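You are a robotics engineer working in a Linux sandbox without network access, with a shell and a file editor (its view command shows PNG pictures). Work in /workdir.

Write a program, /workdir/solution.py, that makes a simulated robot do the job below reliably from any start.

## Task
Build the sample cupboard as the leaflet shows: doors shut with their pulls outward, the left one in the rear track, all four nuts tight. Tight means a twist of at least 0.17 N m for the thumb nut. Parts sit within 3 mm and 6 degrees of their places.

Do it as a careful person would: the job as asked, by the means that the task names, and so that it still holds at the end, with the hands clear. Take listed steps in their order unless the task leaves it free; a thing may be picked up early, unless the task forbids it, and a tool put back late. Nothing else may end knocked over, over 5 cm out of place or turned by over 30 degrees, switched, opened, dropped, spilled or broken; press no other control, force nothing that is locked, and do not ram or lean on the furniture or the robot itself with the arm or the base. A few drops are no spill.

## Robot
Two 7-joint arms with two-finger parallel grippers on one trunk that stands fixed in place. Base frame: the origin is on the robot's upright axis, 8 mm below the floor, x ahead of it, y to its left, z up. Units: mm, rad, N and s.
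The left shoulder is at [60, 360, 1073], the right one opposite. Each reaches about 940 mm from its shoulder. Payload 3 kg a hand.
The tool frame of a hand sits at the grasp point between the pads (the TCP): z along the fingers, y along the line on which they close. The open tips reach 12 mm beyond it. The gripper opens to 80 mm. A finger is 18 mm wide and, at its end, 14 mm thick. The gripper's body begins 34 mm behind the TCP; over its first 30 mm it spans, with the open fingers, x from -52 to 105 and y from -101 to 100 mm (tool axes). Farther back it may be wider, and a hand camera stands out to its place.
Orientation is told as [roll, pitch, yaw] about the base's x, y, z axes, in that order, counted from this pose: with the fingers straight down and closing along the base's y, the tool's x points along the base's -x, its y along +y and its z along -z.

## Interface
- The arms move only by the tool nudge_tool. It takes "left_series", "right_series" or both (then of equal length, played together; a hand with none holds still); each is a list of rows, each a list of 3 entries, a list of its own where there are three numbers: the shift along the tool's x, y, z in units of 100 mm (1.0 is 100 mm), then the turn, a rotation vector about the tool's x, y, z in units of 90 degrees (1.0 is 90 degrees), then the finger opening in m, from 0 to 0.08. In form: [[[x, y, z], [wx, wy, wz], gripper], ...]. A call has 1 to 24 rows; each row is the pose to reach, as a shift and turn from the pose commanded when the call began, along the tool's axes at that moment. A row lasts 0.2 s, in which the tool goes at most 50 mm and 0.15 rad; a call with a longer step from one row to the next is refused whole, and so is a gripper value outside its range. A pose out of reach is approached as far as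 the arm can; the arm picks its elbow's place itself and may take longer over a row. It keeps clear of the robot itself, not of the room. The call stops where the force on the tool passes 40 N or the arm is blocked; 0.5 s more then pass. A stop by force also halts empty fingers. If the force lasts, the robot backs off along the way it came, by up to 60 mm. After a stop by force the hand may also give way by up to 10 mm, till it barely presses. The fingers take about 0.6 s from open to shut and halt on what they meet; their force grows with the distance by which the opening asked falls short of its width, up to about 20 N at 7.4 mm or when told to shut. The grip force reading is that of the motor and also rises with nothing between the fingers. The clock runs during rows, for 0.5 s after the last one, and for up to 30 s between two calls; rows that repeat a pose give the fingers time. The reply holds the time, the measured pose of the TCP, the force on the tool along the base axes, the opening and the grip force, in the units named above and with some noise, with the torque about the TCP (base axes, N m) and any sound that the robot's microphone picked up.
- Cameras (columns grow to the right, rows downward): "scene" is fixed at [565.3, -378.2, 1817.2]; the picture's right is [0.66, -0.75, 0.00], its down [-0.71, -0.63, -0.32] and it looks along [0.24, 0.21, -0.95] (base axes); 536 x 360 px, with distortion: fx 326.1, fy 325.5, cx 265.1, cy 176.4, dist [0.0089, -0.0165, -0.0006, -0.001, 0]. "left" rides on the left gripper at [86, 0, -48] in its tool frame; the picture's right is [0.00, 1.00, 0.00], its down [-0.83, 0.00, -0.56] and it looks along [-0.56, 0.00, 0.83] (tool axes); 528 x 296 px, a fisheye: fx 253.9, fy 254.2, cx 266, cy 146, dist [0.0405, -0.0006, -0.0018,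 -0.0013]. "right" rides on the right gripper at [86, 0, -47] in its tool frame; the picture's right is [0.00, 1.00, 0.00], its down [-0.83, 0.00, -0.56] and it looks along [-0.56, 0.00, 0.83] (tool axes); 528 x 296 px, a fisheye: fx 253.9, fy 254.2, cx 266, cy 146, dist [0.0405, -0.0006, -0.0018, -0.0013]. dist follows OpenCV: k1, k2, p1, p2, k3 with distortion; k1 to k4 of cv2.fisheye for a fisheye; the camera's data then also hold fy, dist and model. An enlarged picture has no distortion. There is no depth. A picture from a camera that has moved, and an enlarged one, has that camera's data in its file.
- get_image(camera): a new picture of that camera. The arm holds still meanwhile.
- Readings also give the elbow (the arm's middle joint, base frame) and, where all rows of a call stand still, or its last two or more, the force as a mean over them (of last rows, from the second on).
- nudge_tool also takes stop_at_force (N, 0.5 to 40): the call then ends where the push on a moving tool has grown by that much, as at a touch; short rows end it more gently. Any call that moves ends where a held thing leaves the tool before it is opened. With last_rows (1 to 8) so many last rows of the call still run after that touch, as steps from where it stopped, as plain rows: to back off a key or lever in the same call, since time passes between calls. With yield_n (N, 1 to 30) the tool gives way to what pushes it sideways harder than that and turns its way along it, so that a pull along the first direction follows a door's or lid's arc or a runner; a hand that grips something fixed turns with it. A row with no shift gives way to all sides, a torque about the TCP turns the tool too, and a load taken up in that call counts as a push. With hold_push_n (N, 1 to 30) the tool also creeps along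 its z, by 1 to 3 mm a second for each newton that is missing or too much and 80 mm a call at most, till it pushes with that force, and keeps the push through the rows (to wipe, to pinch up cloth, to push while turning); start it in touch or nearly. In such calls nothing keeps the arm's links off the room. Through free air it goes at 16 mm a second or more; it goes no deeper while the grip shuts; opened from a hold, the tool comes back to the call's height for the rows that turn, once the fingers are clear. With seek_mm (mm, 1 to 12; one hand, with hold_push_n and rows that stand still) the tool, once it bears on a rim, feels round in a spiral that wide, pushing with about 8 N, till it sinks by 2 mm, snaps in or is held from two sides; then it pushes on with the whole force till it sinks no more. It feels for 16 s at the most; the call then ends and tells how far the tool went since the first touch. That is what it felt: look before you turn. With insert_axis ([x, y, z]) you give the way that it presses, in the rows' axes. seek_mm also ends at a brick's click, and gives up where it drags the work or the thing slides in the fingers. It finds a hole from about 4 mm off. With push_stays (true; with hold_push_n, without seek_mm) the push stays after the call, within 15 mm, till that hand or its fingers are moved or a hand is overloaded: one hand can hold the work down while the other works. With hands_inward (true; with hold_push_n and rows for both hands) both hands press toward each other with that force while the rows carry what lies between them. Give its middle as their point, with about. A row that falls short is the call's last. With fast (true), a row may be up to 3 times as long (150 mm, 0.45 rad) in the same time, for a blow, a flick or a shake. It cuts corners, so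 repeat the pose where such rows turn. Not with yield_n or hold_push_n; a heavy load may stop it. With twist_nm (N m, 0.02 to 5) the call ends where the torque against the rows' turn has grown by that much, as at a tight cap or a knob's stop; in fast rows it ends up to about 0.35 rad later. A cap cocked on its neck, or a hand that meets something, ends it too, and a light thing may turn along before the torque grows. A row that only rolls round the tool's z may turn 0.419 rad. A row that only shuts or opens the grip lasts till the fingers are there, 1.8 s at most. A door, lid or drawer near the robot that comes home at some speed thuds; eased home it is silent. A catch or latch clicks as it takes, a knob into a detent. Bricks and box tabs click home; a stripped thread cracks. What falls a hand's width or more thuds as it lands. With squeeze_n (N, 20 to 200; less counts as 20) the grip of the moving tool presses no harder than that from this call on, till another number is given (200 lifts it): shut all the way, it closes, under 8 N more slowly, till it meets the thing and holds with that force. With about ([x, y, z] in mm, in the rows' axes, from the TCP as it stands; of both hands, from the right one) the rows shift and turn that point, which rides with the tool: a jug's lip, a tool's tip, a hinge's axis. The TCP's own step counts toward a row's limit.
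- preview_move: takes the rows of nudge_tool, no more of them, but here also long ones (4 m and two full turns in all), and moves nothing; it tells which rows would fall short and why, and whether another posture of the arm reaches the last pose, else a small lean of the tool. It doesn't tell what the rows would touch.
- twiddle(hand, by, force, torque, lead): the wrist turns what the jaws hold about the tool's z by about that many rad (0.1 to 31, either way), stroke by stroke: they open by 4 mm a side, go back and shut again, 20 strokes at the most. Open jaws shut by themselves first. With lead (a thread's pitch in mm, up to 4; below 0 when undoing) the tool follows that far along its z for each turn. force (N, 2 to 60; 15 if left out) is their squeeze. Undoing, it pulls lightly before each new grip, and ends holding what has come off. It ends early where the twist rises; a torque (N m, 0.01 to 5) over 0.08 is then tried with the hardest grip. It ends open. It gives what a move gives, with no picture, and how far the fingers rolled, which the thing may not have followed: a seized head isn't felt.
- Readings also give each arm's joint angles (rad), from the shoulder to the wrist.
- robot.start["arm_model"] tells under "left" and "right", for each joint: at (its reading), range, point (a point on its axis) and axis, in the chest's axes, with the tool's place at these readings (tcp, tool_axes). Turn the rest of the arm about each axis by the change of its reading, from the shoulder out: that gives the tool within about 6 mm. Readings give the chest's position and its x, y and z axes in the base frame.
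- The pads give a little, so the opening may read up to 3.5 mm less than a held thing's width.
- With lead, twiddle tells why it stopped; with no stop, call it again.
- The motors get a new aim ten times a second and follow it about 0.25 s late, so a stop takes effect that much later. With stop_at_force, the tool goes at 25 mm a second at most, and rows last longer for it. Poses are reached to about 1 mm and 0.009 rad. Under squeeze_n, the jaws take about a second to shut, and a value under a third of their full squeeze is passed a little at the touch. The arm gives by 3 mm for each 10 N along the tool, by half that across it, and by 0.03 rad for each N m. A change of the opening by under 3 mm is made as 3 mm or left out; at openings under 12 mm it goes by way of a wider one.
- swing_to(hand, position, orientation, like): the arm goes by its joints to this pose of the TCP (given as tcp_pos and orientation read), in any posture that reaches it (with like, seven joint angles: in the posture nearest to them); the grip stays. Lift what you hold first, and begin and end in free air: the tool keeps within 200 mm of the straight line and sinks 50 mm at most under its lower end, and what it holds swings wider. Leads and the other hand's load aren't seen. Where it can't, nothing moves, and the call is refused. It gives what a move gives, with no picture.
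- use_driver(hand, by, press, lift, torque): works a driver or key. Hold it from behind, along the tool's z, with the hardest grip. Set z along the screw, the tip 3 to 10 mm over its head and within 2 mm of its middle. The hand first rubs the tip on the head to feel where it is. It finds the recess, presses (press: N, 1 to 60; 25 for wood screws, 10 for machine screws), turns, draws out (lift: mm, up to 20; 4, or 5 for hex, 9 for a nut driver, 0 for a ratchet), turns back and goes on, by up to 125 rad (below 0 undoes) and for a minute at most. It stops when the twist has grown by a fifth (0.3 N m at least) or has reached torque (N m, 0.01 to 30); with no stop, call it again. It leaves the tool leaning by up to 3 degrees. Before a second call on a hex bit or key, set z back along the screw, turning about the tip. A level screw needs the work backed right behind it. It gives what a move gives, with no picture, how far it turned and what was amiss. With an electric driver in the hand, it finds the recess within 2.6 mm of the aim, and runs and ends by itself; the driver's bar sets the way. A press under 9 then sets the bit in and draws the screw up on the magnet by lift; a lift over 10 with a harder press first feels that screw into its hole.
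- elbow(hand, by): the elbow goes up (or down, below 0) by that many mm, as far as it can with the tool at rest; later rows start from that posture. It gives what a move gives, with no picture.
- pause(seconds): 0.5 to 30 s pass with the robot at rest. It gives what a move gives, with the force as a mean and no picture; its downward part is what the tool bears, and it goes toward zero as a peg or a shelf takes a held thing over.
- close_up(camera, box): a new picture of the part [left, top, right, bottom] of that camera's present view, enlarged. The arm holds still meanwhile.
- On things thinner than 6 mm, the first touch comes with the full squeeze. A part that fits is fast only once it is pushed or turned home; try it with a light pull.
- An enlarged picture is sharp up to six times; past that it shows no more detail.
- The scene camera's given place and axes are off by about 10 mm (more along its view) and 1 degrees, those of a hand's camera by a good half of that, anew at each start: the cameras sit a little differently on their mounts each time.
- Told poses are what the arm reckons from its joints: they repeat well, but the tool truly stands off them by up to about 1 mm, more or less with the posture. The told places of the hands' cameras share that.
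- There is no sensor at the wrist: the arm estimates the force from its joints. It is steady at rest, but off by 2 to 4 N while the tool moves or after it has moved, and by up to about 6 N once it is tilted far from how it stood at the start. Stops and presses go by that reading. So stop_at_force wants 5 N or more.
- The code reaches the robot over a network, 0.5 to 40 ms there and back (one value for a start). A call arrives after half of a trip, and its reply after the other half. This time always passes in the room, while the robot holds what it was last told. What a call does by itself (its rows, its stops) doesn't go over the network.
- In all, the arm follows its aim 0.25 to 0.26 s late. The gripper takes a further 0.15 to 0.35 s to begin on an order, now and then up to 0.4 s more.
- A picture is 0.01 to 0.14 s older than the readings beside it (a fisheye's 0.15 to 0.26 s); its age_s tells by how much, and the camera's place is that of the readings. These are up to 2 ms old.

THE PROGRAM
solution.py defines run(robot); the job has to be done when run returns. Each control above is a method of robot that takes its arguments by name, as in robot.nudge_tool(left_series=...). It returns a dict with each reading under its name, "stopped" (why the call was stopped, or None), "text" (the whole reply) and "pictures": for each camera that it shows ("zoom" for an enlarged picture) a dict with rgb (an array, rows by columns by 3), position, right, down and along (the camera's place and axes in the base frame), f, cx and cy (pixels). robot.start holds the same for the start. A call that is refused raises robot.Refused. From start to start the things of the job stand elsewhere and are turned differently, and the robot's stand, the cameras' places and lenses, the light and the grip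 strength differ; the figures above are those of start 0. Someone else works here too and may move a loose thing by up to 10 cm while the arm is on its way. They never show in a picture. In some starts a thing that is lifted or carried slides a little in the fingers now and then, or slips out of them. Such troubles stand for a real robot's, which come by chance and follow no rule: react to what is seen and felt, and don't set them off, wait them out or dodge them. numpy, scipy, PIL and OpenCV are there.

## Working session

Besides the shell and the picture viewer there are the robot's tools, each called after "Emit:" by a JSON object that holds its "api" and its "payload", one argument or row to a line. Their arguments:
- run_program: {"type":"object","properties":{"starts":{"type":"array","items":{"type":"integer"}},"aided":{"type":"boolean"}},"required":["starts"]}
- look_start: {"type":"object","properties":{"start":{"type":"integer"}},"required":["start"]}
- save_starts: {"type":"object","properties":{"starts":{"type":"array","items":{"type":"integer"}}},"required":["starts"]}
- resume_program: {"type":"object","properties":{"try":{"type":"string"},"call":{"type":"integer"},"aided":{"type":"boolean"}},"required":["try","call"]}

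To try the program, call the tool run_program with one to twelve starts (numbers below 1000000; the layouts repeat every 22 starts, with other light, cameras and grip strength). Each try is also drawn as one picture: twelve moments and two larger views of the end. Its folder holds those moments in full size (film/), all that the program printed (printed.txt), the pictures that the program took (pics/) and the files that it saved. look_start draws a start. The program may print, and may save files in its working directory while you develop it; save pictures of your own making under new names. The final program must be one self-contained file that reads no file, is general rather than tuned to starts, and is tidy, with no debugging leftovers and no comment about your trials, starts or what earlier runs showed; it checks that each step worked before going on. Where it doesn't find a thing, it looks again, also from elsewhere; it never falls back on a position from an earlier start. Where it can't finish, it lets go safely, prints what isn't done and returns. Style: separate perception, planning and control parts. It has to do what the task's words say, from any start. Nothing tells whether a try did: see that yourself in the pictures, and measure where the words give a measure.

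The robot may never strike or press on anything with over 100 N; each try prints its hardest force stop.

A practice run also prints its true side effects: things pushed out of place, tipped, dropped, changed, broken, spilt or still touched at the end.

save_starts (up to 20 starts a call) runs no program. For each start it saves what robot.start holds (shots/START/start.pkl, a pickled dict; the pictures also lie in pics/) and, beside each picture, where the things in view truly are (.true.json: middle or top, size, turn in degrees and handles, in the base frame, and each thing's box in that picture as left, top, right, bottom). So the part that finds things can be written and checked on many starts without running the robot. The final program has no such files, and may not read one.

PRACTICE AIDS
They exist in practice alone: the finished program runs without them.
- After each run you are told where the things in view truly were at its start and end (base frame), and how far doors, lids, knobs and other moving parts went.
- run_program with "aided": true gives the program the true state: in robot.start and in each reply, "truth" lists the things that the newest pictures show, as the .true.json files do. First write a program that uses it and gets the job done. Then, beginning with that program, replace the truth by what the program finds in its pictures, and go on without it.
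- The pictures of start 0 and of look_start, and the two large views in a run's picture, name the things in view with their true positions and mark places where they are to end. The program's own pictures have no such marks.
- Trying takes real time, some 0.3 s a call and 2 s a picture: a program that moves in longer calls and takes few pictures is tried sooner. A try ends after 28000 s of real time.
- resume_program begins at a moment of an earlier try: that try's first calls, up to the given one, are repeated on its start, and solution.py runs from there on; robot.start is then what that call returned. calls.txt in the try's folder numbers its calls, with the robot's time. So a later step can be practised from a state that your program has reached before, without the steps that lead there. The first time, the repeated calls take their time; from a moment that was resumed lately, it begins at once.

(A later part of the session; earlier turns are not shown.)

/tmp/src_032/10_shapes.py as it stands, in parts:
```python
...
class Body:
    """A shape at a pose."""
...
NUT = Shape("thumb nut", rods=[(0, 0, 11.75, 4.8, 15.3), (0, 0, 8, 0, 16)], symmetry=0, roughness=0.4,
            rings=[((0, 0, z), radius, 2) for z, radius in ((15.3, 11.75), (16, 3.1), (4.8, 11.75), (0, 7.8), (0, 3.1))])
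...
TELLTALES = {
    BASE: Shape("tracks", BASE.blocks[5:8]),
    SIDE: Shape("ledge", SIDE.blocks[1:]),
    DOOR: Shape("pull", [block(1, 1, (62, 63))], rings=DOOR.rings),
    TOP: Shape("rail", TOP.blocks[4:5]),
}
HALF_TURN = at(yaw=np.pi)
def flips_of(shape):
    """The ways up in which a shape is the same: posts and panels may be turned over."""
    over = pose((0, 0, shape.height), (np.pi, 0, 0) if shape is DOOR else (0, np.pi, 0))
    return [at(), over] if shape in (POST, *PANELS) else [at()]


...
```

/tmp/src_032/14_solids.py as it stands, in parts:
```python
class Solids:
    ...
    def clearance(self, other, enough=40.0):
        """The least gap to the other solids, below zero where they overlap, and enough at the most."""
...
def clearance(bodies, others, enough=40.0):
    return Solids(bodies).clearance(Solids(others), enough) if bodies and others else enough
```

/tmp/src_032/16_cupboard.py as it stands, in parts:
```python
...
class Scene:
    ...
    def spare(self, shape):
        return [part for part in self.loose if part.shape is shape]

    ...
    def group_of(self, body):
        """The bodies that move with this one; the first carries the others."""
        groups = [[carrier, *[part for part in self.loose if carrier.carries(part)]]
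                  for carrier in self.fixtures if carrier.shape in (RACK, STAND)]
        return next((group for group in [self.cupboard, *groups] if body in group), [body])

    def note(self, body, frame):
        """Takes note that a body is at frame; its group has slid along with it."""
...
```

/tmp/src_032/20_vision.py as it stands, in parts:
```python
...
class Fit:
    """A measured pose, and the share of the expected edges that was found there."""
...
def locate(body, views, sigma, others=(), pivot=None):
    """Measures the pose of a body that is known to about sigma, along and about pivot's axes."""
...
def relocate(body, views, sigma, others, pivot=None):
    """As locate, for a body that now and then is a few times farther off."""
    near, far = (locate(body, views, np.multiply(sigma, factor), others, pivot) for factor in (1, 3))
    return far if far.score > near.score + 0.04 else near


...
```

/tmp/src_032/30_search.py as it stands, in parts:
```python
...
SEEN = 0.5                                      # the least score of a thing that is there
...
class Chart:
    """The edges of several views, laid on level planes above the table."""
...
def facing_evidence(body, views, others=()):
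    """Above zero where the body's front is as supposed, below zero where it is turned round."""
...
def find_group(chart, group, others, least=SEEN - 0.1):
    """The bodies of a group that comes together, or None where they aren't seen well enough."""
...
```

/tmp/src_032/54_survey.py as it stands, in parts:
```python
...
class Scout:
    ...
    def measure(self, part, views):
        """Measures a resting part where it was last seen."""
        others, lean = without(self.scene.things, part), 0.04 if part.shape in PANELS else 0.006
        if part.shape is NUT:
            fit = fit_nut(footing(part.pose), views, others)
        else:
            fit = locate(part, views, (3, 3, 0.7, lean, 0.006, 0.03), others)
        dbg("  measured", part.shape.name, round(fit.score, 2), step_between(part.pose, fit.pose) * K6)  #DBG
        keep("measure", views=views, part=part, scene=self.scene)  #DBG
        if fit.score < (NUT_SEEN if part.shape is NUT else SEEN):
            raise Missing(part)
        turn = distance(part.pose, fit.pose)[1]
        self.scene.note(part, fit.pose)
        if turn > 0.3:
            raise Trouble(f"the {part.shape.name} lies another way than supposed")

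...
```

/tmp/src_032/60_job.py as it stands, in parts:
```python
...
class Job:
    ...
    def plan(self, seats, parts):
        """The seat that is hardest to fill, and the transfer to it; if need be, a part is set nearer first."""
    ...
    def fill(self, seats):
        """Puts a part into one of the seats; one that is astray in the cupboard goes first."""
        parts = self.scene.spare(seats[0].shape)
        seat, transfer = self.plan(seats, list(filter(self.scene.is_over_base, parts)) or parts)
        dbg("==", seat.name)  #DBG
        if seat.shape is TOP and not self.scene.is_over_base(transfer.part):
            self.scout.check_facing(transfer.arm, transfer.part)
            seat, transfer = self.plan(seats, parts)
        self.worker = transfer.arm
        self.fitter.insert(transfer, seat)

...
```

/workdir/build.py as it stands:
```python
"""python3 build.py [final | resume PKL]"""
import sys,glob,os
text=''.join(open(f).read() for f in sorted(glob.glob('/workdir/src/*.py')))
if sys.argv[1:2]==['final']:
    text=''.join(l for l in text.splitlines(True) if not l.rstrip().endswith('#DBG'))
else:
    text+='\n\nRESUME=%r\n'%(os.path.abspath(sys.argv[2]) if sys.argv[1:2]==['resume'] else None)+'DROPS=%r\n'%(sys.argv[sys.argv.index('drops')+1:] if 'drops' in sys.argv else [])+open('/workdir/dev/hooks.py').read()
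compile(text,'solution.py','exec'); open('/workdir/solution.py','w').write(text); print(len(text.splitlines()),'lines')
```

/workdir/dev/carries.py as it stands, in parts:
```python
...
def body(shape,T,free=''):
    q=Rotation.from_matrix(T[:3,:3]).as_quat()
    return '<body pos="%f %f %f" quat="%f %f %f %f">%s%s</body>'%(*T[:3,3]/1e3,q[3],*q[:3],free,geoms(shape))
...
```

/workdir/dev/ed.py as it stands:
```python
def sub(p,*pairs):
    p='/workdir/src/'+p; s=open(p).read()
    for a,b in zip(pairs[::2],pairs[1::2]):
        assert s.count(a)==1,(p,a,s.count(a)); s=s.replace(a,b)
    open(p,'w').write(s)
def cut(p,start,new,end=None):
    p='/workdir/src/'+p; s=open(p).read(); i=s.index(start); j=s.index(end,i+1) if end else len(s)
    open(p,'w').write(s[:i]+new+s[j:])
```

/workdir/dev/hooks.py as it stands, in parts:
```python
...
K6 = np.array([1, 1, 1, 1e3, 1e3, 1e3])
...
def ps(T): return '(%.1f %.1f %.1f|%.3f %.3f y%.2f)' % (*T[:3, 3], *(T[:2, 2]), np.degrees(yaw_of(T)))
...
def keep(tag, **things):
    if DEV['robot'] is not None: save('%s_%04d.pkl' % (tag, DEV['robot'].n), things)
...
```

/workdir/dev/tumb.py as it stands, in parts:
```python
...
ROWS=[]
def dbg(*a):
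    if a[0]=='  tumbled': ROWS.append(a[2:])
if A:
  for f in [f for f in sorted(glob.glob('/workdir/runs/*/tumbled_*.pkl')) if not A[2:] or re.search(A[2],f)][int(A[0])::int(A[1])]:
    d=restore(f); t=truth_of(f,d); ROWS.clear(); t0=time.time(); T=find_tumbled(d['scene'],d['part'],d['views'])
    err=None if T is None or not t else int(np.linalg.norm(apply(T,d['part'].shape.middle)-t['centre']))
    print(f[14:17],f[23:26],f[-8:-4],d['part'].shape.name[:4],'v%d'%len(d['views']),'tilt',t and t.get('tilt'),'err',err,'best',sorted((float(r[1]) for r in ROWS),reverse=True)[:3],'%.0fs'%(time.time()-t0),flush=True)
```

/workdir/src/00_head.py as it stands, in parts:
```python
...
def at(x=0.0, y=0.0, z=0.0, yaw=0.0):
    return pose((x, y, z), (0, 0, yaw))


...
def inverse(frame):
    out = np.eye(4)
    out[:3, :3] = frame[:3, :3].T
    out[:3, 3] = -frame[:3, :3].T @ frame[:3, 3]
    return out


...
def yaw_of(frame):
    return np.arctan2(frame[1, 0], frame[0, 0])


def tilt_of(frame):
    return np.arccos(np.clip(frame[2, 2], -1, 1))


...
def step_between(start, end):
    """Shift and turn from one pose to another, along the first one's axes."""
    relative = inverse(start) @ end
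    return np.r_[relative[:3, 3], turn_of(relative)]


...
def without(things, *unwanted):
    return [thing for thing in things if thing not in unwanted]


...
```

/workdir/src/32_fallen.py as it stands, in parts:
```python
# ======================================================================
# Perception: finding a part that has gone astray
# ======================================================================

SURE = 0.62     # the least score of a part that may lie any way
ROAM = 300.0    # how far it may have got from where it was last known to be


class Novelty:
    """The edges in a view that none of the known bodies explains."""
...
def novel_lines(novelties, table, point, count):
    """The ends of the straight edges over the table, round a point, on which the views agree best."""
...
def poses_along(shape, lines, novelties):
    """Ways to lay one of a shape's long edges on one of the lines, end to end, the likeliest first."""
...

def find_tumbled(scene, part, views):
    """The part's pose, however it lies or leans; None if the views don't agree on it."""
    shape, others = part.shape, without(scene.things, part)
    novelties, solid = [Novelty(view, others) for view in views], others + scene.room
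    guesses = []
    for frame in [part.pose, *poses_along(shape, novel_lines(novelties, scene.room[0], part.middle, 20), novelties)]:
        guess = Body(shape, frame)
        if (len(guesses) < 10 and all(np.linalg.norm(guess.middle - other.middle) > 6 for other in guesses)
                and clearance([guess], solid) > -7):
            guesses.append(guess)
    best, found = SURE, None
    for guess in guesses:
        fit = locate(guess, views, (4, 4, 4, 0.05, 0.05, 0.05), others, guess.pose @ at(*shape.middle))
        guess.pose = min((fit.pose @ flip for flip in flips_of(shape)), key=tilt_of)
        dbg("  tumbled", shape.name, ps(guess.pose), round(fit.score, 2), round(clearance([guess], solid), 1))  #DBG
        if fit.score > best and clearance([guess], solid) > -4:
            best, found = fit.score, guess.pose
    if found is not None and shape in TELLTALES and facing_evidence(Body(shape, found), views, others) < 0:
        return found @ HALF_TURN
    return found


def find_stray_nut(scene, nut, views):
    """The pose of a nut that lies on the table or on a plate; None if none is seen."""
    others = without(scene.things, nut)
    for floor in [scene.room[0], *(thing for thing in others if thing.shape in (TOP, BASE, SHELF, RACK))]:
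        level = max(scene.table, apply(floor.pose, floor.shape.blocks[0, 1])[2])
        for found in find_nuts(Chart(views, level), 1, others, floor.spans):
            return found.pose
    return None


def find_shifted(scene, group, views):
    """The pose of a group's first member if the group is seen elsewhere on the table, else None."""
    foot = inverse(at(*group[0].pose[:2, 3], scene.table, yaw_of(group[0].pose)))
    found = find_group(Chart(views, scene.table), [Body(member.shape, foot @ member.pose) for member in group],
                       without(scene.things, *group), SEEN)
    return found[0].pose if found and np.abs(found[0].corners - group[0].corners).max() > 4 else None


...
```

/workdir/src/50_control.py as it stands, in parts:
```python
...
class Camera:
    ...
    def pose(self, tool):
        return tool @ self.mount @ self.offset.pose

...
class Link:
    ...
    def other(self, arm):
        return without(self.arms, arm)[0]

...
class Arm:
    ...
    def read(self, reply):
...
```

```bash
cd /workdir && grep -n "^SEEN" src/*.py; python3 - <<'E'
exec(open('/workdir/dev/ed.py').read())
sub('32_fallen.py','''SURE = 0.62     # the least score of a part that may lie any way
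ROAM = 300.0    # how far it may have got from where it was last known to be
''','''ROAM = 300.0    # how far a part may have got from where it was last known to be
''')
cut('32_fallen.py','def find_tumbled(','''def find_tumbled(scene, part, views):
    """The part's pose, however it lies or leans; None if the views don't agree on it. Few views have to agree better."""
    def fit_near(frame, sigma):
        fit = locate(Body(shape, frame), views, sigma, others, frame @ at(*shape.middle))
        there = [Body(shape, fit.pose)]
        dbg("  tumbled", shape.name, ps(fit.pose), round(fit.score, 2), round(clearance(there, others + scene.room), 1))  #DBG
        return fit if clearance(there, firm) > -6 and clearance(there, others + scene.room) < 8 else Fit(frame)

    shape, others, firm = part.shape, without(scene.things, part), scene.cupboard + scene.room
    novelties, guesses = [Novelty(view, others) for view in views], []
    for frame in [part.pose, *poses_along(shape, novel_lines(novelties, scene.room[0], part.middle, 20), novelties)]:
        guess = Body(shape, frame)
        if (len(guesses) < 16 and all(np.linalg.norm(guess.middle - other.middle) > 6 for other in guesses)
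                and clearance([guess], firm) > -9):
            guesses.append(guess)
    fits = [fit_near(guess.pose, (4, 4, 4, 0.05, 0.05, 0.05)) for guess in guesses]
    for sigma in ((3, 3, 15, 0.03, 0.03, 0.3), (8, 8, 8, 0.1, 0.1, 0.1), (2, 2, 6, 0.02, 0.02, 0.2)):
        fits += [fit_near(fit.pose, sigma) for fit in sorted(fits, key=lambda fit: fit.score)[-3:]]
    best = max(fits, key=lambda fit: fit.score, default=Fit(part.pose))
    if best.score < SEEN + 0.56 / min(len(views), 5):
        return None
    found = Body(shape, min((best.pose @ flip for flip in flips_of(shape)), key=tilt_of))
    return found.pose @ HALF_TURN if shape in TELLTALES and facing_evidence(found, views, others) < 0 else found.pose


''','def find_stray_nut')
cut('32_fallen.py','def find_shifted(','''def find_shifted(scene, body, views):
    """The body's pose if it is seen in its group, wherever that stands on the table; else None."""
    group = scene.group_of(body)
    foot, others = inverse(at(*group[0].pose[:2, 3], scene.table, yaw_of(group[0].pose))), without(scene.things, *group)
    found = find_group(Chart(views, scene.table), [Body(member.shape, foot @ member.pose) for member in group], others, SEEN)
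    if found:
        twin = found[group.index(body)]
        if locate(twin, views, (1.5, 1.5, 0.5, 0.02, 0.006, 0.02), [*others, *found]).score > SEEN + 0.15:
            return twin.pose
    return None


def track_neighbours(scene, part, views):
    """Measures the things that a fallen part may have pushed."""
    for thing in without(scene.things, part):
        group = scene.group_of(thing)
        if thing is group[0] and thing.shape is not NUT and part not in group and clearance([part], group) < 25:
            fit = relocate(thing, views, (3, 3, 0.3, 0.001, 0.001, 0.025), scene.things)
            dbg("  neighbour", thing.shape.name, round(fit.score, 2), step_between(thing.pose, fit.pose) * K6)  #DBG
            if fit.score > SEEN + 0.1:
                scene.note(thing, fit.pose)


def find_again(scene, body, views, earlier):
    """Looks in the views, helped by earlier ones, for a body that has moved or fallen; tells whether it was found."""
    frame = find_shifted(scene, body, views) if len(scene.group_of(body)) > 1 or body is scene.base else None
    if frame is not None:
        dbg("  found in group", body.shape.name, ps(body.pose), ps(frame))  #DBG
        scene.note(body, frame)
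        return True
    if body.shape is NUT:
        frame = find_stray_nut(scene, body, views)
    elif body in scene.loose and earlier:
        keep("tumbled", views=earlier + views, part=body, scene=scene)  #DBG
        frame = find_tumbled(scene, body, earlier + views)
    if frame is not None:
        dbg("  found", body.shape.name, ps(body.pose), ps(frame))  #DBG
        body.pose = frame
        track_neighbours(scene, body, earlier + views)
    return frame is not None


''','# ======================================================================\n# Perception: measuring parts against')
sub('54_survey.py','''            fit = locate(part, views, (3, 3, 0.7, lean, 0.006, 0.03), others)
''','''            sigma = (3, 3, 3, 0.03, 0.03, 0.05) if tilt_of(part.pose) > 0.15 else (3, 3, 0.7, lean, 0.006, 0.03)
            fit = locate(part, views, sigma, others)
''')
sub('60_job.py','''        """Puts a part into one of the seats; one that is astray in the cupboard goes first."""
        parts = self.scene.spare(seats[0].shape)
        seat, transfer = self.plan(seats, list(filter(self.scene.is_over_base, parts)) or parts)
''','''        """Puts a part into one of the seats; one that is astray goes first."""
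        parts = self.scene.spare(seats[0].shape)
        single = [part for part in parts if len(self.scene.group_of(part)) == 1]
        seat, transfer = self.plan(seats, list(filter(self.scene.is_over_base, parts)) or single or parts)
''')
s=open('/workdir/dev/tumb.py').read()
s=s.replace("    err=None if","    if T is not None: d['part'].pose=T; track_neighbours(d['scene'],d['part'],d['views'])\n    err=None if").replace("    if a[0]=='  tumbled': ROWS.append(a[2:])","    if a[0]=='  tumbled': ROWS.append(a[2:])\n    if a[0]=='  neighbour' and (a[2]<0.6 or np.abs(a[3][:2]).max()>2.5): print('  ',f[14:17],f[23:26],f[-8:-4],a[1],a[2],a[3][[0,1,5]].round())")
open('/workdir/dev/tumb.py','w').write(s)
E
python3 build.py; (timeout 570 python3 dev/tumb.py 0 2 > /tmp/o1 2>&1 & timeout 570 python3 dev/tumb.py 1 2 > /tmp/o2 2>&1; wait); sort /tmp/o1 /tmp/o2 | grep -v "err [012] best" | sed 's/, 0\.[0-9]*\]/]/'; cat /tmp/o1 /tmp/o2 | grep -c "err [012] best"
```

```text
src/30_search.py:9:SEEN = 0.5                                      # the least score of a thing that is there
3012 lines
   035 179 0385 bearer 0.0 [0. 0. 0.]
   035 179 0419 corner post 0.68 [-0. -6. 37.]
   035 179 0465 bearer 0.0 [0. 0. 0.]
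   035 179 0469 bearer 0.0 [0. 0. 0.]
   035 179 0478 bearer 0.0 [0. 0. 0.]
   035 179 1058 bearer 0.66 [ 3.  0. -2.]
   035 182 0360 shelf 0.88 [  1. -11.  83.]
   035 182 0372 shelf 0.86 [  1. -11.  84.]
   035 185 0239 base 0.86 [ 0.  3. -5.]
   035 185 0319 shelf 0.85 [2. 3. 7.]
   035 185 0380 shelf 0.88 [0. 3. 3.]
   035 195 0308 shelf 0.86 [  0.   5. -30.]
031 155 0576 divi v2 tilt 0 err None best [0.72, 0.65] 3s
031 155 0584 divi v3 tilt 0 err 22 best [0.87, 0.87] 4s
032 168 0284 corn v2 tilt 0 err None best [0.76, 0.75] 3s
032 176 0305 corn v2 tilt 78 err None best [0.62, 0.6] 3s
032 176 0313 corn v3 tilt 78 err None best [0.62, 0.59] 4s
034 188 0213 corn v2 tilt 80 err None best [0.77, 0.76] 3s
034 188 0274 corn v2 tilt 90 err None best [0.84, 0.79] 3s
034 188 0294 corn v2 tilt 90 err None best [0.54, 0.53] 3s
034 188 0323 corn v2 tilt 90 err None best [0.75, 0.74] 3s
034 195 0234 corn v2 tilt 74 err 224 best [0.85, 0.77] 3s
034 197 0264 corn v2 tilt 90 err 3 best [0.84, 0.84] 3s
034 197 0406 corn v2 tilt 100 err None best [0.61, 0.6] 3s
034 197 0419 corn v3 tilt 100 err None best [0.56, 0.52] 4s
035 179 0375 corn v2 tilt 82 err None best [0.61, 0.6] 3s
035 179 0381 corn v3 tilt 82 err None best [0.58, 0.56] 4s
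035 179 0450 corn v2 tilt 82 err None best [0.74, 0.55] 4s
035 179 0951 top v2 tilt 12 err None best [0.56, 0.5] 3s
035 179 0961 top v3 tilt 30 err None best [0.49, 0.49] 5s
035 179 0965 top v4 tilt 6 err None best [0.46, 0.43] 6s
035 179 0975 top v5 tilt 6 err None best [0.5, 0.5] 8s
035 179 0981 top v6 tilt 6 err None best [0.5, 0.49] 10s
035 179 0987 top v6 tilt 6 err None best [0.57, 0.57] 10s
035 179 0994 top v6 tilt 6 err None best [0.51, 0.51] 10s
035 179 1000 top v6 tilt 6 err None best [0.55, 0.49] 11s
035 179 1006 top v6 tilt 6 err None best [0.48, 0.48] 11s
035 179 1082 top v17 tilt 6 err None best [0.43, 0.41] 39s
035 182 0352 corn v2 tilt 79 err None best [0.5, 0.5] 4s
035 182 0439 corn v2 tilt 90 err None best [0.64, 0.59] 3s
035 185 0268 corn v2 tilt 0 err None best [0.67, 0.67] 3s
035 185 0354 corn v2 tilt 90 err 114 best [0.85, 0.85] 3s
035 185 0380 corn v2 tilt 90 err 158 best [0.78, 0.78] 3s
035 185 0431 corn v2 tilt 0 err None best [0.75, 0.75] 3s
37
```

```bash
cd /workdir && ls && wc -l src/* && cat src/32_fallen.py
```

```text
__pycache__
build.py
dev
mont.py
pics
runs
shots
solution.py
src
start0
   126 src/00_head.py
   251 src/10_shapes.py
    79 src/12_robot.py
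    41 src/14_solids.py
   175 src/16_cupboard.py
   334 src/20_vision.py
   263 src/30_search.py
   204 src/32_fallen.py
   583 src/40_plan.py
   218 src/50_control.py
    51 src/52_mover.py
   206 src/54_survey.py
   216 src/56_fitter.py
   148 src/60_job.py
  2895 total
# ======================================================================
# Perception: finding a part that has gone astray
# ======================================================================

ROAM = 300.0    # how far a part may have got from where it was last known to be


class Novelty:
    """The edges in a view that none of the known bodies explains."""

    def __init__(self, view, known):
        self.view, self.known, self.eye = view, known, view.pose[:3, 3]
        sets = [(apply(body.pose, points), tangents @ body.pose[:3, :3].T)
                for body in known for points, tangents, _ in (body.shape.edges, body.shape.creases)]
        cells, normals, inside = self._traces(*map(np.concatenate, zip(*sets)))
        explained = distance_maps(cells[inside], np.arctan2(normals[inside, 1], normals[inside, 0]), view.size)
        pixels, angles = view.edges
        new = explained[direction_of(np.c_[np.cos(angles), np.sin(angles)]), pixels[:, 1], pixels[:, 0]] > 2.5
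        new &= view.sees(self.eye + 200 * view.rays(pixels))
        self.nearness = 1 / (1 + (np.float32(distance_maps(pixels[new], angles[new], view.size)) / 3) ** 2)
        drawing = np.zeros(view.size[::-1], np.uint8)
        drawing[pixels[new, 1], pixels[new, 0]] = 255
        lines = cv2.HoughLinesP(drawing, 1, 0.01, 16, minLineLength=22, maxLineGap=4)
        self.lines = view.rays(np.reshape([] if lines is None else lines, (-1, 2, 2)))

    def _traces(self, points, tangents):
        """The pixels and normals of points on edges, and which of them are in the picture."""
        pixels, depth = self.view.project(points)
        normals = (self.view.project(points + tangents)[0] - pixels)[..., ::-1] * (1, -1)
        return np.int32(pixels.clip(0, self.view.size - 1) + 0.49), normals, self.view.holds(pixels, depth)

    def support(self, points, tangents, careful=False):
        """From 0 to 1 for each row of points: how near they show to such edges; if careful, hidden ones don't count."""
        cells, normals, seen = self._traces(points, tangents)
        if careful:
            seen = unhidden(points.reshape(-1, 3), seen.ravel(), self.eye, self.known, -1.0).reshape(seen.shape)
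        return (self.nearness[direction_of(normals), cells[..., 1], cells[..., 0]] * seen).mean(1)


def novel_lines(novelties, table, point, count):
    """The ends of the straight edges over the table, round a point, on which the views agree best."""
    def rates(ends, careful=False):
        run = ends[:, 1:] - ends[:, :1]
        points = ends[:, :1] + run * np.linspace(0, 1, 7)[:, None]
        return sum(novelty.support(points, unit(run), careful) ** 2 for novelty in novelties)

    found = [np.zeros((0, 2, 3))]
    for novelty, other in itertools.permutations(novelties, 2):
        normals = np.cross(other.lines[:, 0], other.lines[:, 1])
        for rays in novelty.lines:
            depths = (normals @ (other.eye - novelty.eye))[:, None] / (normals @ rays.T + 1e-12)
            ends = novelty.eye + rays * depths[..., None]
            local = apply(inverse(table.pose), ends)
            ends = ends[((local > (0, -np.inf, -4)) & (local < (500, 0, 260)) & (abs(ends - point) < ROAM)).all((1, 2))]
            found.append(ends[np.argsort(-rates(ends))[:2]])
    found, lines = np.concatenate(found), []
    lengths = np.linalg.norm(found[:, 1] - found[:, 0], axis=1).clip(0, 80)
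    for ends in found[np.argsort(-(rates(found, True) - 1) * np.sqrt(lengths))]:
        if len(lines) < count and all(np.linalg.norm((ends - line).mean(0)) > 10 for line in lines):
            lines.append(ends)
    return lines


def poses_along(shape, lines, novelties):
    """Ways to lay one of a shape's long edges on one of the lines, end to end, the likeliest first."""
    def axis_frame(point, tangent):
        return along(point, tangent, unit(np.cross(tangent, (0.6, 0.5, 0.4))))

    def likeliest(frames, careful=False):
        turns = frames[:, :3, :3].transpose(0, 2, 1)
        rates = sum(novelty.support(points @ turns + frames[:, None, :3, 3], tangents @ turns, careful) for novelty in novelties)
        return frames[np.argsort(-rates)]

    edges = [edge for edge in shape.pieces if len(edge[0]) > 60]
    points, tangents = (np.concatenate(column)[::sum(map(len, column)) // 40] for column in zip(*edges))
    corners = np.array([inverse(axis_frame(edge[k], sign * way[0])) for edge, way in edges for k, sign in ((0, 1), (-1, -1))])
    turns = (np.array([at(yaw=yaw) for yaw in even_turns(63)])[:, None] @ corners).reshape(-1, 4, 4)
    guesses = [likeliest(axis_frame(start, unit(end - start)) @ turns)[:20] for ends in lines for start, end in (ends, ends[::-1])]
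    return likeliest(np.reshape(guesses, (-1, 4, 4)), True)


def find_tumbled(scene, part, views):
    """The part's pose, however it lies or leans; None if the views don't agree on it. Few views have to agree better."""
    def fit_near(frame, sigma):
        fit = locate(Body(shape, frame), views, sigma, others, frame @ at(*shape.middle))
        there = [Body(shape, fit.pose)]
        dbg("  tumbled", shape.name, ps(fit.pose), round(fit.score, 2), round(clearance(there, others + scene.room), 1))  #DBG
        return fit if clearance(there, firm) > -6 and clearance(there, others + scene.room) < 8 else Fit(frame)

    shape, others, firm = part.shape, without(scene.things, part), scene.cupboard + scene.room
    novelties, guesses = [Novelty(view, others) for view in views], []
    for frame in [part.pose, *poses_along(shape, novel_lines(novelties, scene.room[0], part.middle, 20), novelties)]:
        guess = Body(shape, frame)
        if (len(guesses) < 16 and all(np.linalg.norm(guess.middle - other.middle) > 6 for other in guesses)
                and clearance([guess], firm) > -9):
            guesses.append(guess)
    fits = [fit_near(guess.pose, (4, 4, 4, 0.05, 0.05, 0.05)) for guess in guesses]
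    for sigma in ((3, 3, 15, 0.03, 0.03, 0.3), (8, 8, 8, 0.1, 0.1, 0.1), (2, 2, 6, 0.02, 0.02, 0.2)):
        fits += [fit_near(fit.pose, sigma) for fit in sorted(fits, key=lambda fit: fit.score)[-3:]]
    best = max(fits, key=lambda fit: fit.score, default=Fit(part.pose))
    if best.score < SEEN + 0.56 / min(len(views), 5):
        return None
    found = Body(shape, min((best.pose @ flip for flip in flips_of(shape)), key=tilt_of))
    return found.pose @ HALF_TURN if shape in TELLTALES and facing_evidence(found, views, others) < 0 else found.pose


def find_stray_nut(scene, nut, views):
    """The pose of a nut that lies on the table or on a plate; None if none is seen."""
    others = without(scene.things, nut)
    for floor in [scene.room[0], *(thing for thing in others if thing.shape in (TOP, BASE, SHELF, RACK))]:
        level = max(scene.table, apply(floor.pose, floor.shape.blocks[0, 1])[2])
        for found in find_nuts(Chart(views, level), 1, others, floor.spans):
            return found.pose
    return None


def find_shifted(scene, body, views):
    """The body's pose if it is seen in its group, wherever that stands on the table; else None."""
    group = scene.group_of(body)
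    foot, others = inverse(at(*group[0].pose[:2, 3], scene.table, yaw_of(group[0].pose))), without(scene.things, *group)
    found = find_group(Chart(views, scene.table), [Body(member.shape, foot @ member.pose) for member in group], others, SEEN)
    if found:
        twin = found[group.index(body)]
        if locate(twin, views, (1.5, 1.5, 0.5, 0.02, 0.006, 0.02), [*others, *found]).score > SEEN + 0.15:
            return twin.pose
    return None


def track_neighbours(scene, part, views):
    """Measures the things that a fallen part may have pushed."""
    for thing in without(scene.things, part):
        group = scene.group_of(thing)
        if thing is group[0] and thing.shape is not NUT and part not in group and clearance([part], group) < 25:
            fit = relocate(thing, views, (3, 3, 0.3, 0.001, 0.001, 0.025), scene.things)
            dbg("  neighbour", thing.shape.name, round(fit.score, 2), step_between(thing.pose, fit.pose) * K6)  #DBG
            if fit.score > SEEN + 0.1:
                scene.note(thing, fit.pose)


def find_again(scene, body, views, earlier):
    """Looks in the views, helped by earlier ones, for a body that has moved or fallen; tells whether it was found."""
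    frame = find_shifted(scene, body, views) if len(scene.group_of(body)) > 1 or body is scene.base else None
    if frame is not None:
        dbg("  found in group", body.shape.name, ps(body.pose), ps(frame))  #DBG
        scene.note(body, frame)
        return True
    if body.shape is NUT:
        frame = find_stray_nut(scene, body, views)
    elif body in scene.loose and earlier:
        keep("tumbled", views=earlier + views, part=body, scene=scene)  #DBG
        frame = find_tumbled(scene, body, earlier + views)
    if frame is not None:
        dbg("  found", body.shape.name, ps(body.pose), ps(frame))  #DBG
        body.pose = frame
        track_neighbours(scene, body, earlier + views)
    return frame is not None


# ======================================================================
# Perception: measuring parts against the cupboard
# ======================================================================


def track_cupboard(scene, landmark, views):
    """Measures where the cupboard stands, by one of its parts; tells whether that was seen."""
    fit = relocate(landmark, views, (1.5, 1.5, 0.5, 0.001, 0.001, 0.008), scene.things)
    dbg("  tracked", round(fit.score, 2), step_between(landmark.pose, fit.pose) * K6)  #DBG
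    if fit.score > SEEN - 0.1:
        scene.note(scene.base, upright(fit.pose @ inverse(landmark.pose) @ scene.base.pose))
    return fit.score > SEEN - 0.1


def measure_held(scene, part, tool, posts, views, offsets):
    """Measures a held part, the cupboard and some of its posts in the same views."""
    base = scene.base
    if not track_cupboard(scene, base, views):
        raise Missing(base)
    fit = relocate(part, views, (2, 1.0, 2.5, 0.012, 0.04, 0.012), scene.things, tool)
    if fit.score < SEEN - 0.1:
        raise Trouble(f"the {part.shape.name} isn't seen in the hand")
    part.pose, before = fit.pose, base.pose
    freedom = {base: (1, 1, 1, 0.001, 0.001, 0.005), part: (1.5, 1.5, 1.5, 0.01, 0.01, 0.02),
               **{post: (0.5, 0.5, 0.3, 0.003, 0.003, 0.05) for post in posts},
               **{offset: (0.4, 0.4, 0.4, 0.0015, 0.0015, 0.0015) for offset in offsets}}
    score = (  #DBG
    adjust([(body, views) for body in (base, part, *posts)], freedom, scene.things)
    )  #DBG
    for body in without(scene.fitted.values(), *posts):
        body.pose = base.pose @ inverse(before) @ body.pose
    dbg("  adjusted", round(fit.score, 2), round(score, 2), step_between(before, base.pose) * K6)  #DBG


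def measure_fitted(scene, part, views):
    """The pose of a part that was let go in the cupboard; None if it isn't seen."""
    track_cupboard(scene, scene.fitted[TOP_SEAT] if part.shape is NUT else scene.base, views)
    for view in views:
        view.offset = Offset(view.offset.pose)
        adjust([(body, [view]) for body in without(scene.cupboard, part)],
               {view.offset: (1, 1, 1, 0.002, 0.002, 0.002)}, scene.things)
    fit = relocate(part, views, (1.5, 1.5, 2, 0.015, 0.012, 0.02), scene.things)
    dbg("  inspected", round(fit.score, 2), step_between(part.pose, fit.pose) * K6)  #DBG
    return fit.pose if fit.score > SEEN - 0.05 and (part.pose - fit.pose)[2, 3] < 5 else None
```

```bash
cd /workdir && cat src/54_survey.py && cat dev/tumb.py
```

```text
# ======================================================================
# Looking round
# ======================================================================

USUAL_TABLE = 745.0
OVERLOOKS = ((340, 120, 130), (440, 160, 110), (280, 80, 170))      # ahead of, inside and above the shoulder
# Where the base is seen from to calibrate a camera: bearing, distance, height and the hand's turn.
CALIBRATION_STANDS = ((0.0, 200, 330, (0, 0, 0)), (0.3, 130, 270, (0, 0, 0.5)), (0.0, 230, 260, (0, -0.45, 0)),
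                      (-0.5, 150, 280, (0, 0, -0.4)), (-0.7, 110, 330, (0.4, 0, 0)), (-1.5, 120, 300, (0, 0, 0)),
                      (-0.3, 260, 300, (0, -0.2, 0.4)), (0.3, 280, 340, (0, -0.2, -0.3)))
# How each hand searches for a part: from how many sides, whether where it has been seen into already, and how far out.
SEARCHES = ((2, True, 200), (1, False, 200), (2, False, 390))


def overlook(arm, table):
    """Views of the table before a hand, tile by tile, and a last one of what stands behind."""
    x, y = arm.tool[:2, 3]
    tiles = [(around(x + ahead, 340), around(y + arm.sign * aside, 330), (table, table + 60))
             for ahead in (100, 420) for aside in (-220, 80, 380)]
    return arm.look(*[list(itertools.product(*tile)) for tile in [*tiles, ((600, 1200), span(800), (table, table + 150))]])


def first_look(link):
    """Looks over the table, from elsewhere too, till the base is seen: the scene and each hand's views."""
    for spot in OVERLOOKS:
        for arm in sorted(link.arms, key=lambda arm: arm.sign * arm.tool[1, 3]):
            goal = arm.before_shoulder(*spot)
            above = raised(arm.aim, max(0.0, goal[2, 3] - arm.aim[2, 3] - 80))
            arm.travel(between(arm.aim, above, 22, 0.07) + between(above, goal, 22, 0.07))
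        looks = [overlook(arm, USUAL_TABLE) for arm in link.arms]
        for views in looks:
            base = find_base(views[:-1], USUAL_TABLE)
            if base:
                return Scene(base), looks
    raise Trouble("the cupboard's base is nowhere to be seen")


class Scout:
    """Takes the cameras where they are needed and keeps the scene up to date."""

    def __init__(self, mover):
        self.mover, self.link, self.scene = mover, mover.link, mover.scene

    def calibrate(self, arm):
        """Finds how the hand's camera sits on its mount, from views of the base and of the fingers."""
        base, offset = self.scene.base, arm.camera.offset
        self.mover.park(self.link.other(arm))
        ahead = np.arctan2(*(base.middle - arm.shoulder)[1::-1])
        views = []
        for bearing, reach, height, turn in CALIBRATION_STANDS:
            tool = (at(*base.pose[:3, 3], yaw=ahead + arm.sign * bearing)
                    @ pose((-reach, 0, height), np.array(turn) * (arm.sign, 1, arm.sign)) @ FINGERS_DOWN)
            if len(views) < 6 and self.mover.try_to_go(arm, tool):
                views += arm.look(base.corners)
        finger_view, = arm.look(apply(arm.tool, list(itertools.product((-9, 12), span(arm.gap + 52), (-8, 22)))))
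        finger_view.arms = []
        marks = Body(finger_marks(round(arm.gap)), arm.tool)
        for _ in range(3):
            score = reconcile([(base, views), (marks, [finger_view])],
                              {base: (8, 8, 8, 0.002, 0.002, 0.05), offset: (8, 8, 8, 0.015, 0.015, 0.015)})
            dbg("calibrated", arm.side, len(views), round(score, 2), ps(base.pose), step_between(at(), offset.pose) * K6)  #DBG
            if score > SEEN:
                base.pose = upright(base.pose)
                return base.pose[2, 3]
        raise Trouble(f"the {arm.side} camera could not be calibrated")

    def survey(self, looks):
        """Calibrates the cameras and finds the kit, beginning with the views that showed the base."""
        self.scene.table = np.mean([self.calibrate(arm) for arm in self.link.arms])
        for spot in [*OVERLOOKS[1:], OVERLOOKS[0], None]:
            if take_stock(self.scene, [view for views in looks for view in views[:-1]], [views[-1] for views in looks]):
                for arm in self.link.arms:
                    arm.wall = self.scene.corner
                return
            looks = spot and self.look_round(spot)
        raise Trouble("not all parts of the kit are to be seen")

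    def look_round(self, spot):
        looks = []
        for arm in self.link.arms:
            self.mover.park(arm)
        for arm in self.link.arms:
            self.mover.try_to_go(arm, arm.before_shoulder(*spot))
            looks.append(overlook(arm, self.scene.table))
        return looks

    def visit(self, space, probes, count, stands=STANDS):
        """Takes a hand to so many stations that show the probes from different sides; yields at each."""
        arm, been = space.arm, []
        stations = plan_stations(space, probes, self.scene.things + self.link.other(arm).bodies()[:6], stands)
        while stations and len(been) < count:
            station = max(stations, key=lambda s: s.worth_beside(been or stations) if count > 1 else s.worth)
            stations.remove(station)
            arm.opening = WIDE_OPEN
            if self.mover.try_to_go(arm, station.tool):
                dbg("  station", arm.side, round(np.degrees(station.bearing)), round(1e3 * station.worth, 1), len(stations))  #DBG
                been.append(station)
                yield

    def check_facing(self, arm, top):
        """Looks under the top's long edges, from low down, to see on which side its rails are."""
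        self.mover.park(self.link.other(arm))
        underneath = apply(top.pose, list(itertools.product((-123, 123), (-58, -60, -62, 62, 60, 58), [-9.5])))
        evidence = 0.0
        for _ in self.visit(self.mover.space(arm), [underneath[:6], underneath[6:]], 3, STANDS[:0:-1]):
            views = arm.look(top.corners)
            self.measure(top, views)
            evidence += facing_evidence(top, views, self.scene.things)
            dbg("  facing", round(evidence, 1), apply(inverse(top.pose), arm.camera.pose(arm.tool)[:3, 3]))  #DBG
            keep("facing", views=views, part=top, scene=self.scene)  #DBG
            if abs(evidence) > 4:
                break
        if evidence < 0:
            top.pose = top.pose @ HALF_TURN

    def measure(self, part, views):
        """Measures a resting part where it was last seen."""
        others, lean = without(self.scene.things, part), 0.04 if part.shape in PANELS else 0.006
        if part.shape is NUT:
            fit = fit_nut(footing(part.pose), views, others)
        else:
            sigma = (3, 3, 3, 0.03, 0.03, 0.05) if tilt_of(part.pose) > 0.15 else (3, 3, 0.7, lean, 0.006, 0.03)
            fit = locate(part, views, sigma, others)
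        dbg("  measured", part.shape.name, round(fit.score, 2), step_between(part.pose, fit.pose) * K6)  #DBG
        keep("measure", views=views, part=part, scene=self.scene)  #DBG
        if fit.score < (NUT_SEEN if part.shape is NUT else SEEN):
            raise Missing(part)
        turn = distance(part.pose, fit.pose)[1]
        self.scene.note(part, fit.pose)
        if turn > 0.3:
            raise Trouble(f"the {part.shape.name} lies another way than supposed")

    def check_places(self, arm, parts):
        """Looks whether some parts still lie where they did."""
        self.mover.park(self.link.other(arm))
        for _ in self.visit(self.mover.space(arm), [probes_on(*parts)], 1, STANDS[::-1]):
            for part in parts:
                if arm.camera.would_see(arm.tool, part.corners + UP, without(self.scene.things, part)).all():
                    self.measure(part, arm.look(part.corners))

    def searching_looks(self, part):
        """Views round a part's last place, then of what those left out, then of the whole table."""
        spots = self.scene.spots_round(part.middle, SEARCHES[-1][-1])
        apart, unseen = np.linalg.norm((spots - part.middle)[:, :2], axis=1), np.ones(len(spots), bool)
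        tiles = np.round((spots - part.middle) / 170) @ (1, 10, 100) * (part.shape is NUT)
        arms = sorted(self.link.arms, key=lambda arm: np.linalg.norm(arm.shoulder - part.middle))
        for (count, afresh, reach), arm in itertools.product(SEARCHES, arms):
            wanted = (apart < reach) & (unseen | afresh)
            self.mover.park(self.link.other(arm))
            for _ in self.visit(self.mover.space(arm), [spots[wanted]], count) if wanted.any() else ():
                shown = wanted & arm.camera.would_see(arm.tool, spots, self.scene.things)
                regions = (spots[wanted & (tiles == tile)] for tile in np.unique(tiles[shown]))
                yield arm.look(*[np.vstack([region, region + part.shape.height * UP]) for region in regions])
                unseen &= ~shown
        for spot in OVERLOOKS:
            yield [view for views in self.look_round(spot) for view in views[:-1]]

    def search(self, part):
        earlier = []
        for views in self.searching_looks(part):
            if views and find_again(self.scene, part, views, earlier[-5:]):
                return
            earlier += views
        raise Trouble(f"the {part.shape.name} is nowhere to be seen")

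    def sight(self, worker, seat, tools):
        """The other hand measures the held part against the cupboard, clear of the worker at these poses."""
        watcher, part, scene = self.link.other(worker), worker.part, self.scene
        rods = apply(scene.base.pose, [(x + 4 * s, y + 4 * s, ROD_TIP - down)
                                       for x, y in ROD_PLACES for s in SIGNS for down in (0, 8, 16)])
        apart = np.linalg.norm((rods - part.middle)[:, :2], axis=1)
        rods = rods[apart < apart.min() + 40]
        space = self.mover.space(watcher, [None, *tools], ARM_GAP + 15)
        views, offsets = [], []
        for _ in self.visit(space, [probes_on(part), probes_on(scene.base), rods], 2):
            offsets.append(Offset(watcher.camera.offset.pose))
            views += watcher.look(scene.base.corners, np.vstack([part.corners, part.corners - 50 * UP]),
                                  offset=offsets[-1])
        len(offsets) < 2 and dbg("SHORT", "stations")  #DBG
        tool = worker.exact_tool()
        keep("sight", views=views, part=part, scene=scene, tool=tool, seat=seat, offsets=offsets)  #DBG
        measure_held(scene, part, tool, [scene.fitted[post] for post in seat.posts], views, offsets)
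        dbg("  held", step_between(worker.hold, inverse(tool) @ part.pose) * K6)  #DBG
        worker.hold = inverse(tool) @ part.pose
        dbg("  facing", part.shape in TELLTALES and round(facing_evidence(part, views, scene.things)))  #DBG
        if part.shape in TELLTALES and facing_evidence(part, views, scene.things) < -5:
            worker.hold, worker.origin = worker.hold @ HALF_TURN, worker.origin @ HALF_TURN
            raise Trouble(f"the {part.shape.name} is the wrong way round")

    def inspecting_looks(self, worker, part):
        """Views of a fitted part from where the hands are, then from two better places."""
        yield [view for arm in self.link.arms for view in arm.look(part.corners)]
        self.mover.park(self.link.other(worker))
        visits = self.visit(self.mover.space(worker), [probes_on(part), probes_on(self.scene.base)], 2)
        yield [view for _ in visits for view in worker.look(part.corners, self.scene.base.corners)]

    def inspect(self, worker, part, play=0.0):
        """Where a fitted part is seen, if at all; it gets a second look if it doesn't seem to be in its place."""
        for views in self.inspecting_looks(worker, part):
            keep("inspect", views=views, part=part, scene=self.scene)  #DBG
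            found = measure_fitted(self.scene, part, views)
            if is_in_place(part, found, play):
                break
        return found


"""python3 dev/tumb.py k n [regex]: find_tumbled on all saved cases"""
import sys,re; A=sys.argv[1:]
exec(open('/workdir/dev/vis.py').read())
np.seterr(all='ignore')
LOGS={}
def truth_of(f,d):
    r=os.path.dirname(f); L=LOGS.get(r) or LOGS.setdefault(r,load(r)); n=int(f[-8:-4]); sc,part=d['scene'],d['part']
    for k in sorted(range(n-20,min(len(L),n+10)),key=lambda k:abs(k-n)):
        for t in (L[k][2].get('truth') or []) if isinstance(L[k][2],dict) else []:
            if NAMES.get(t['name']) is part.shape and all(np.linalg.norm(b.middle-t['centre'])>15 for b in without(sc.things,part) if b.shape is part.shape): return t
ROWS=[]
def dbg(*a):
    if a[0]=='  tumbled': ROWS.append(a[2:])
    if a[0]=='  neighbour' and (a[2]<0.6 or np.abs(a[3][:2]).max()>2.5): print('  ',f[14:17],f[23:26],f[-8:-4],a[1],a[2],a[3][[0,1,5]].round())
if A:
  for f in [f for f in sorted(glob.glob('/workdir/runs/*/tumbled_*.pkl')) if not A[2:] or re.search(A[2],f)][int(A[0])::int(A[1])]:
    d=restore(f); t=truth_of(f,d); ROWS.clear(); t0=time.time(); T=find_tumbled(d['scene'],d['part'],d['views'])
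    if T is not None: d['part'].pose=T; track_neighbours(d['scene'],d['part'],d['views'])
    err=None if T is None or not t else int(np.linalg.norm(apply(T,d['part'].shape.middle)-t['centre']))
    print(f[14:17],f[23:26],f[-8:-4],d['part'].shape.name[:4],'v%d'%len(d['views']),'tilt',t and t.get('tilt'),'err',err,'best',sorted((float(r[1]) for r in ROWS),reverse=True)[:3],'%.0fs'%(time.time()-t0),flush=True)
```

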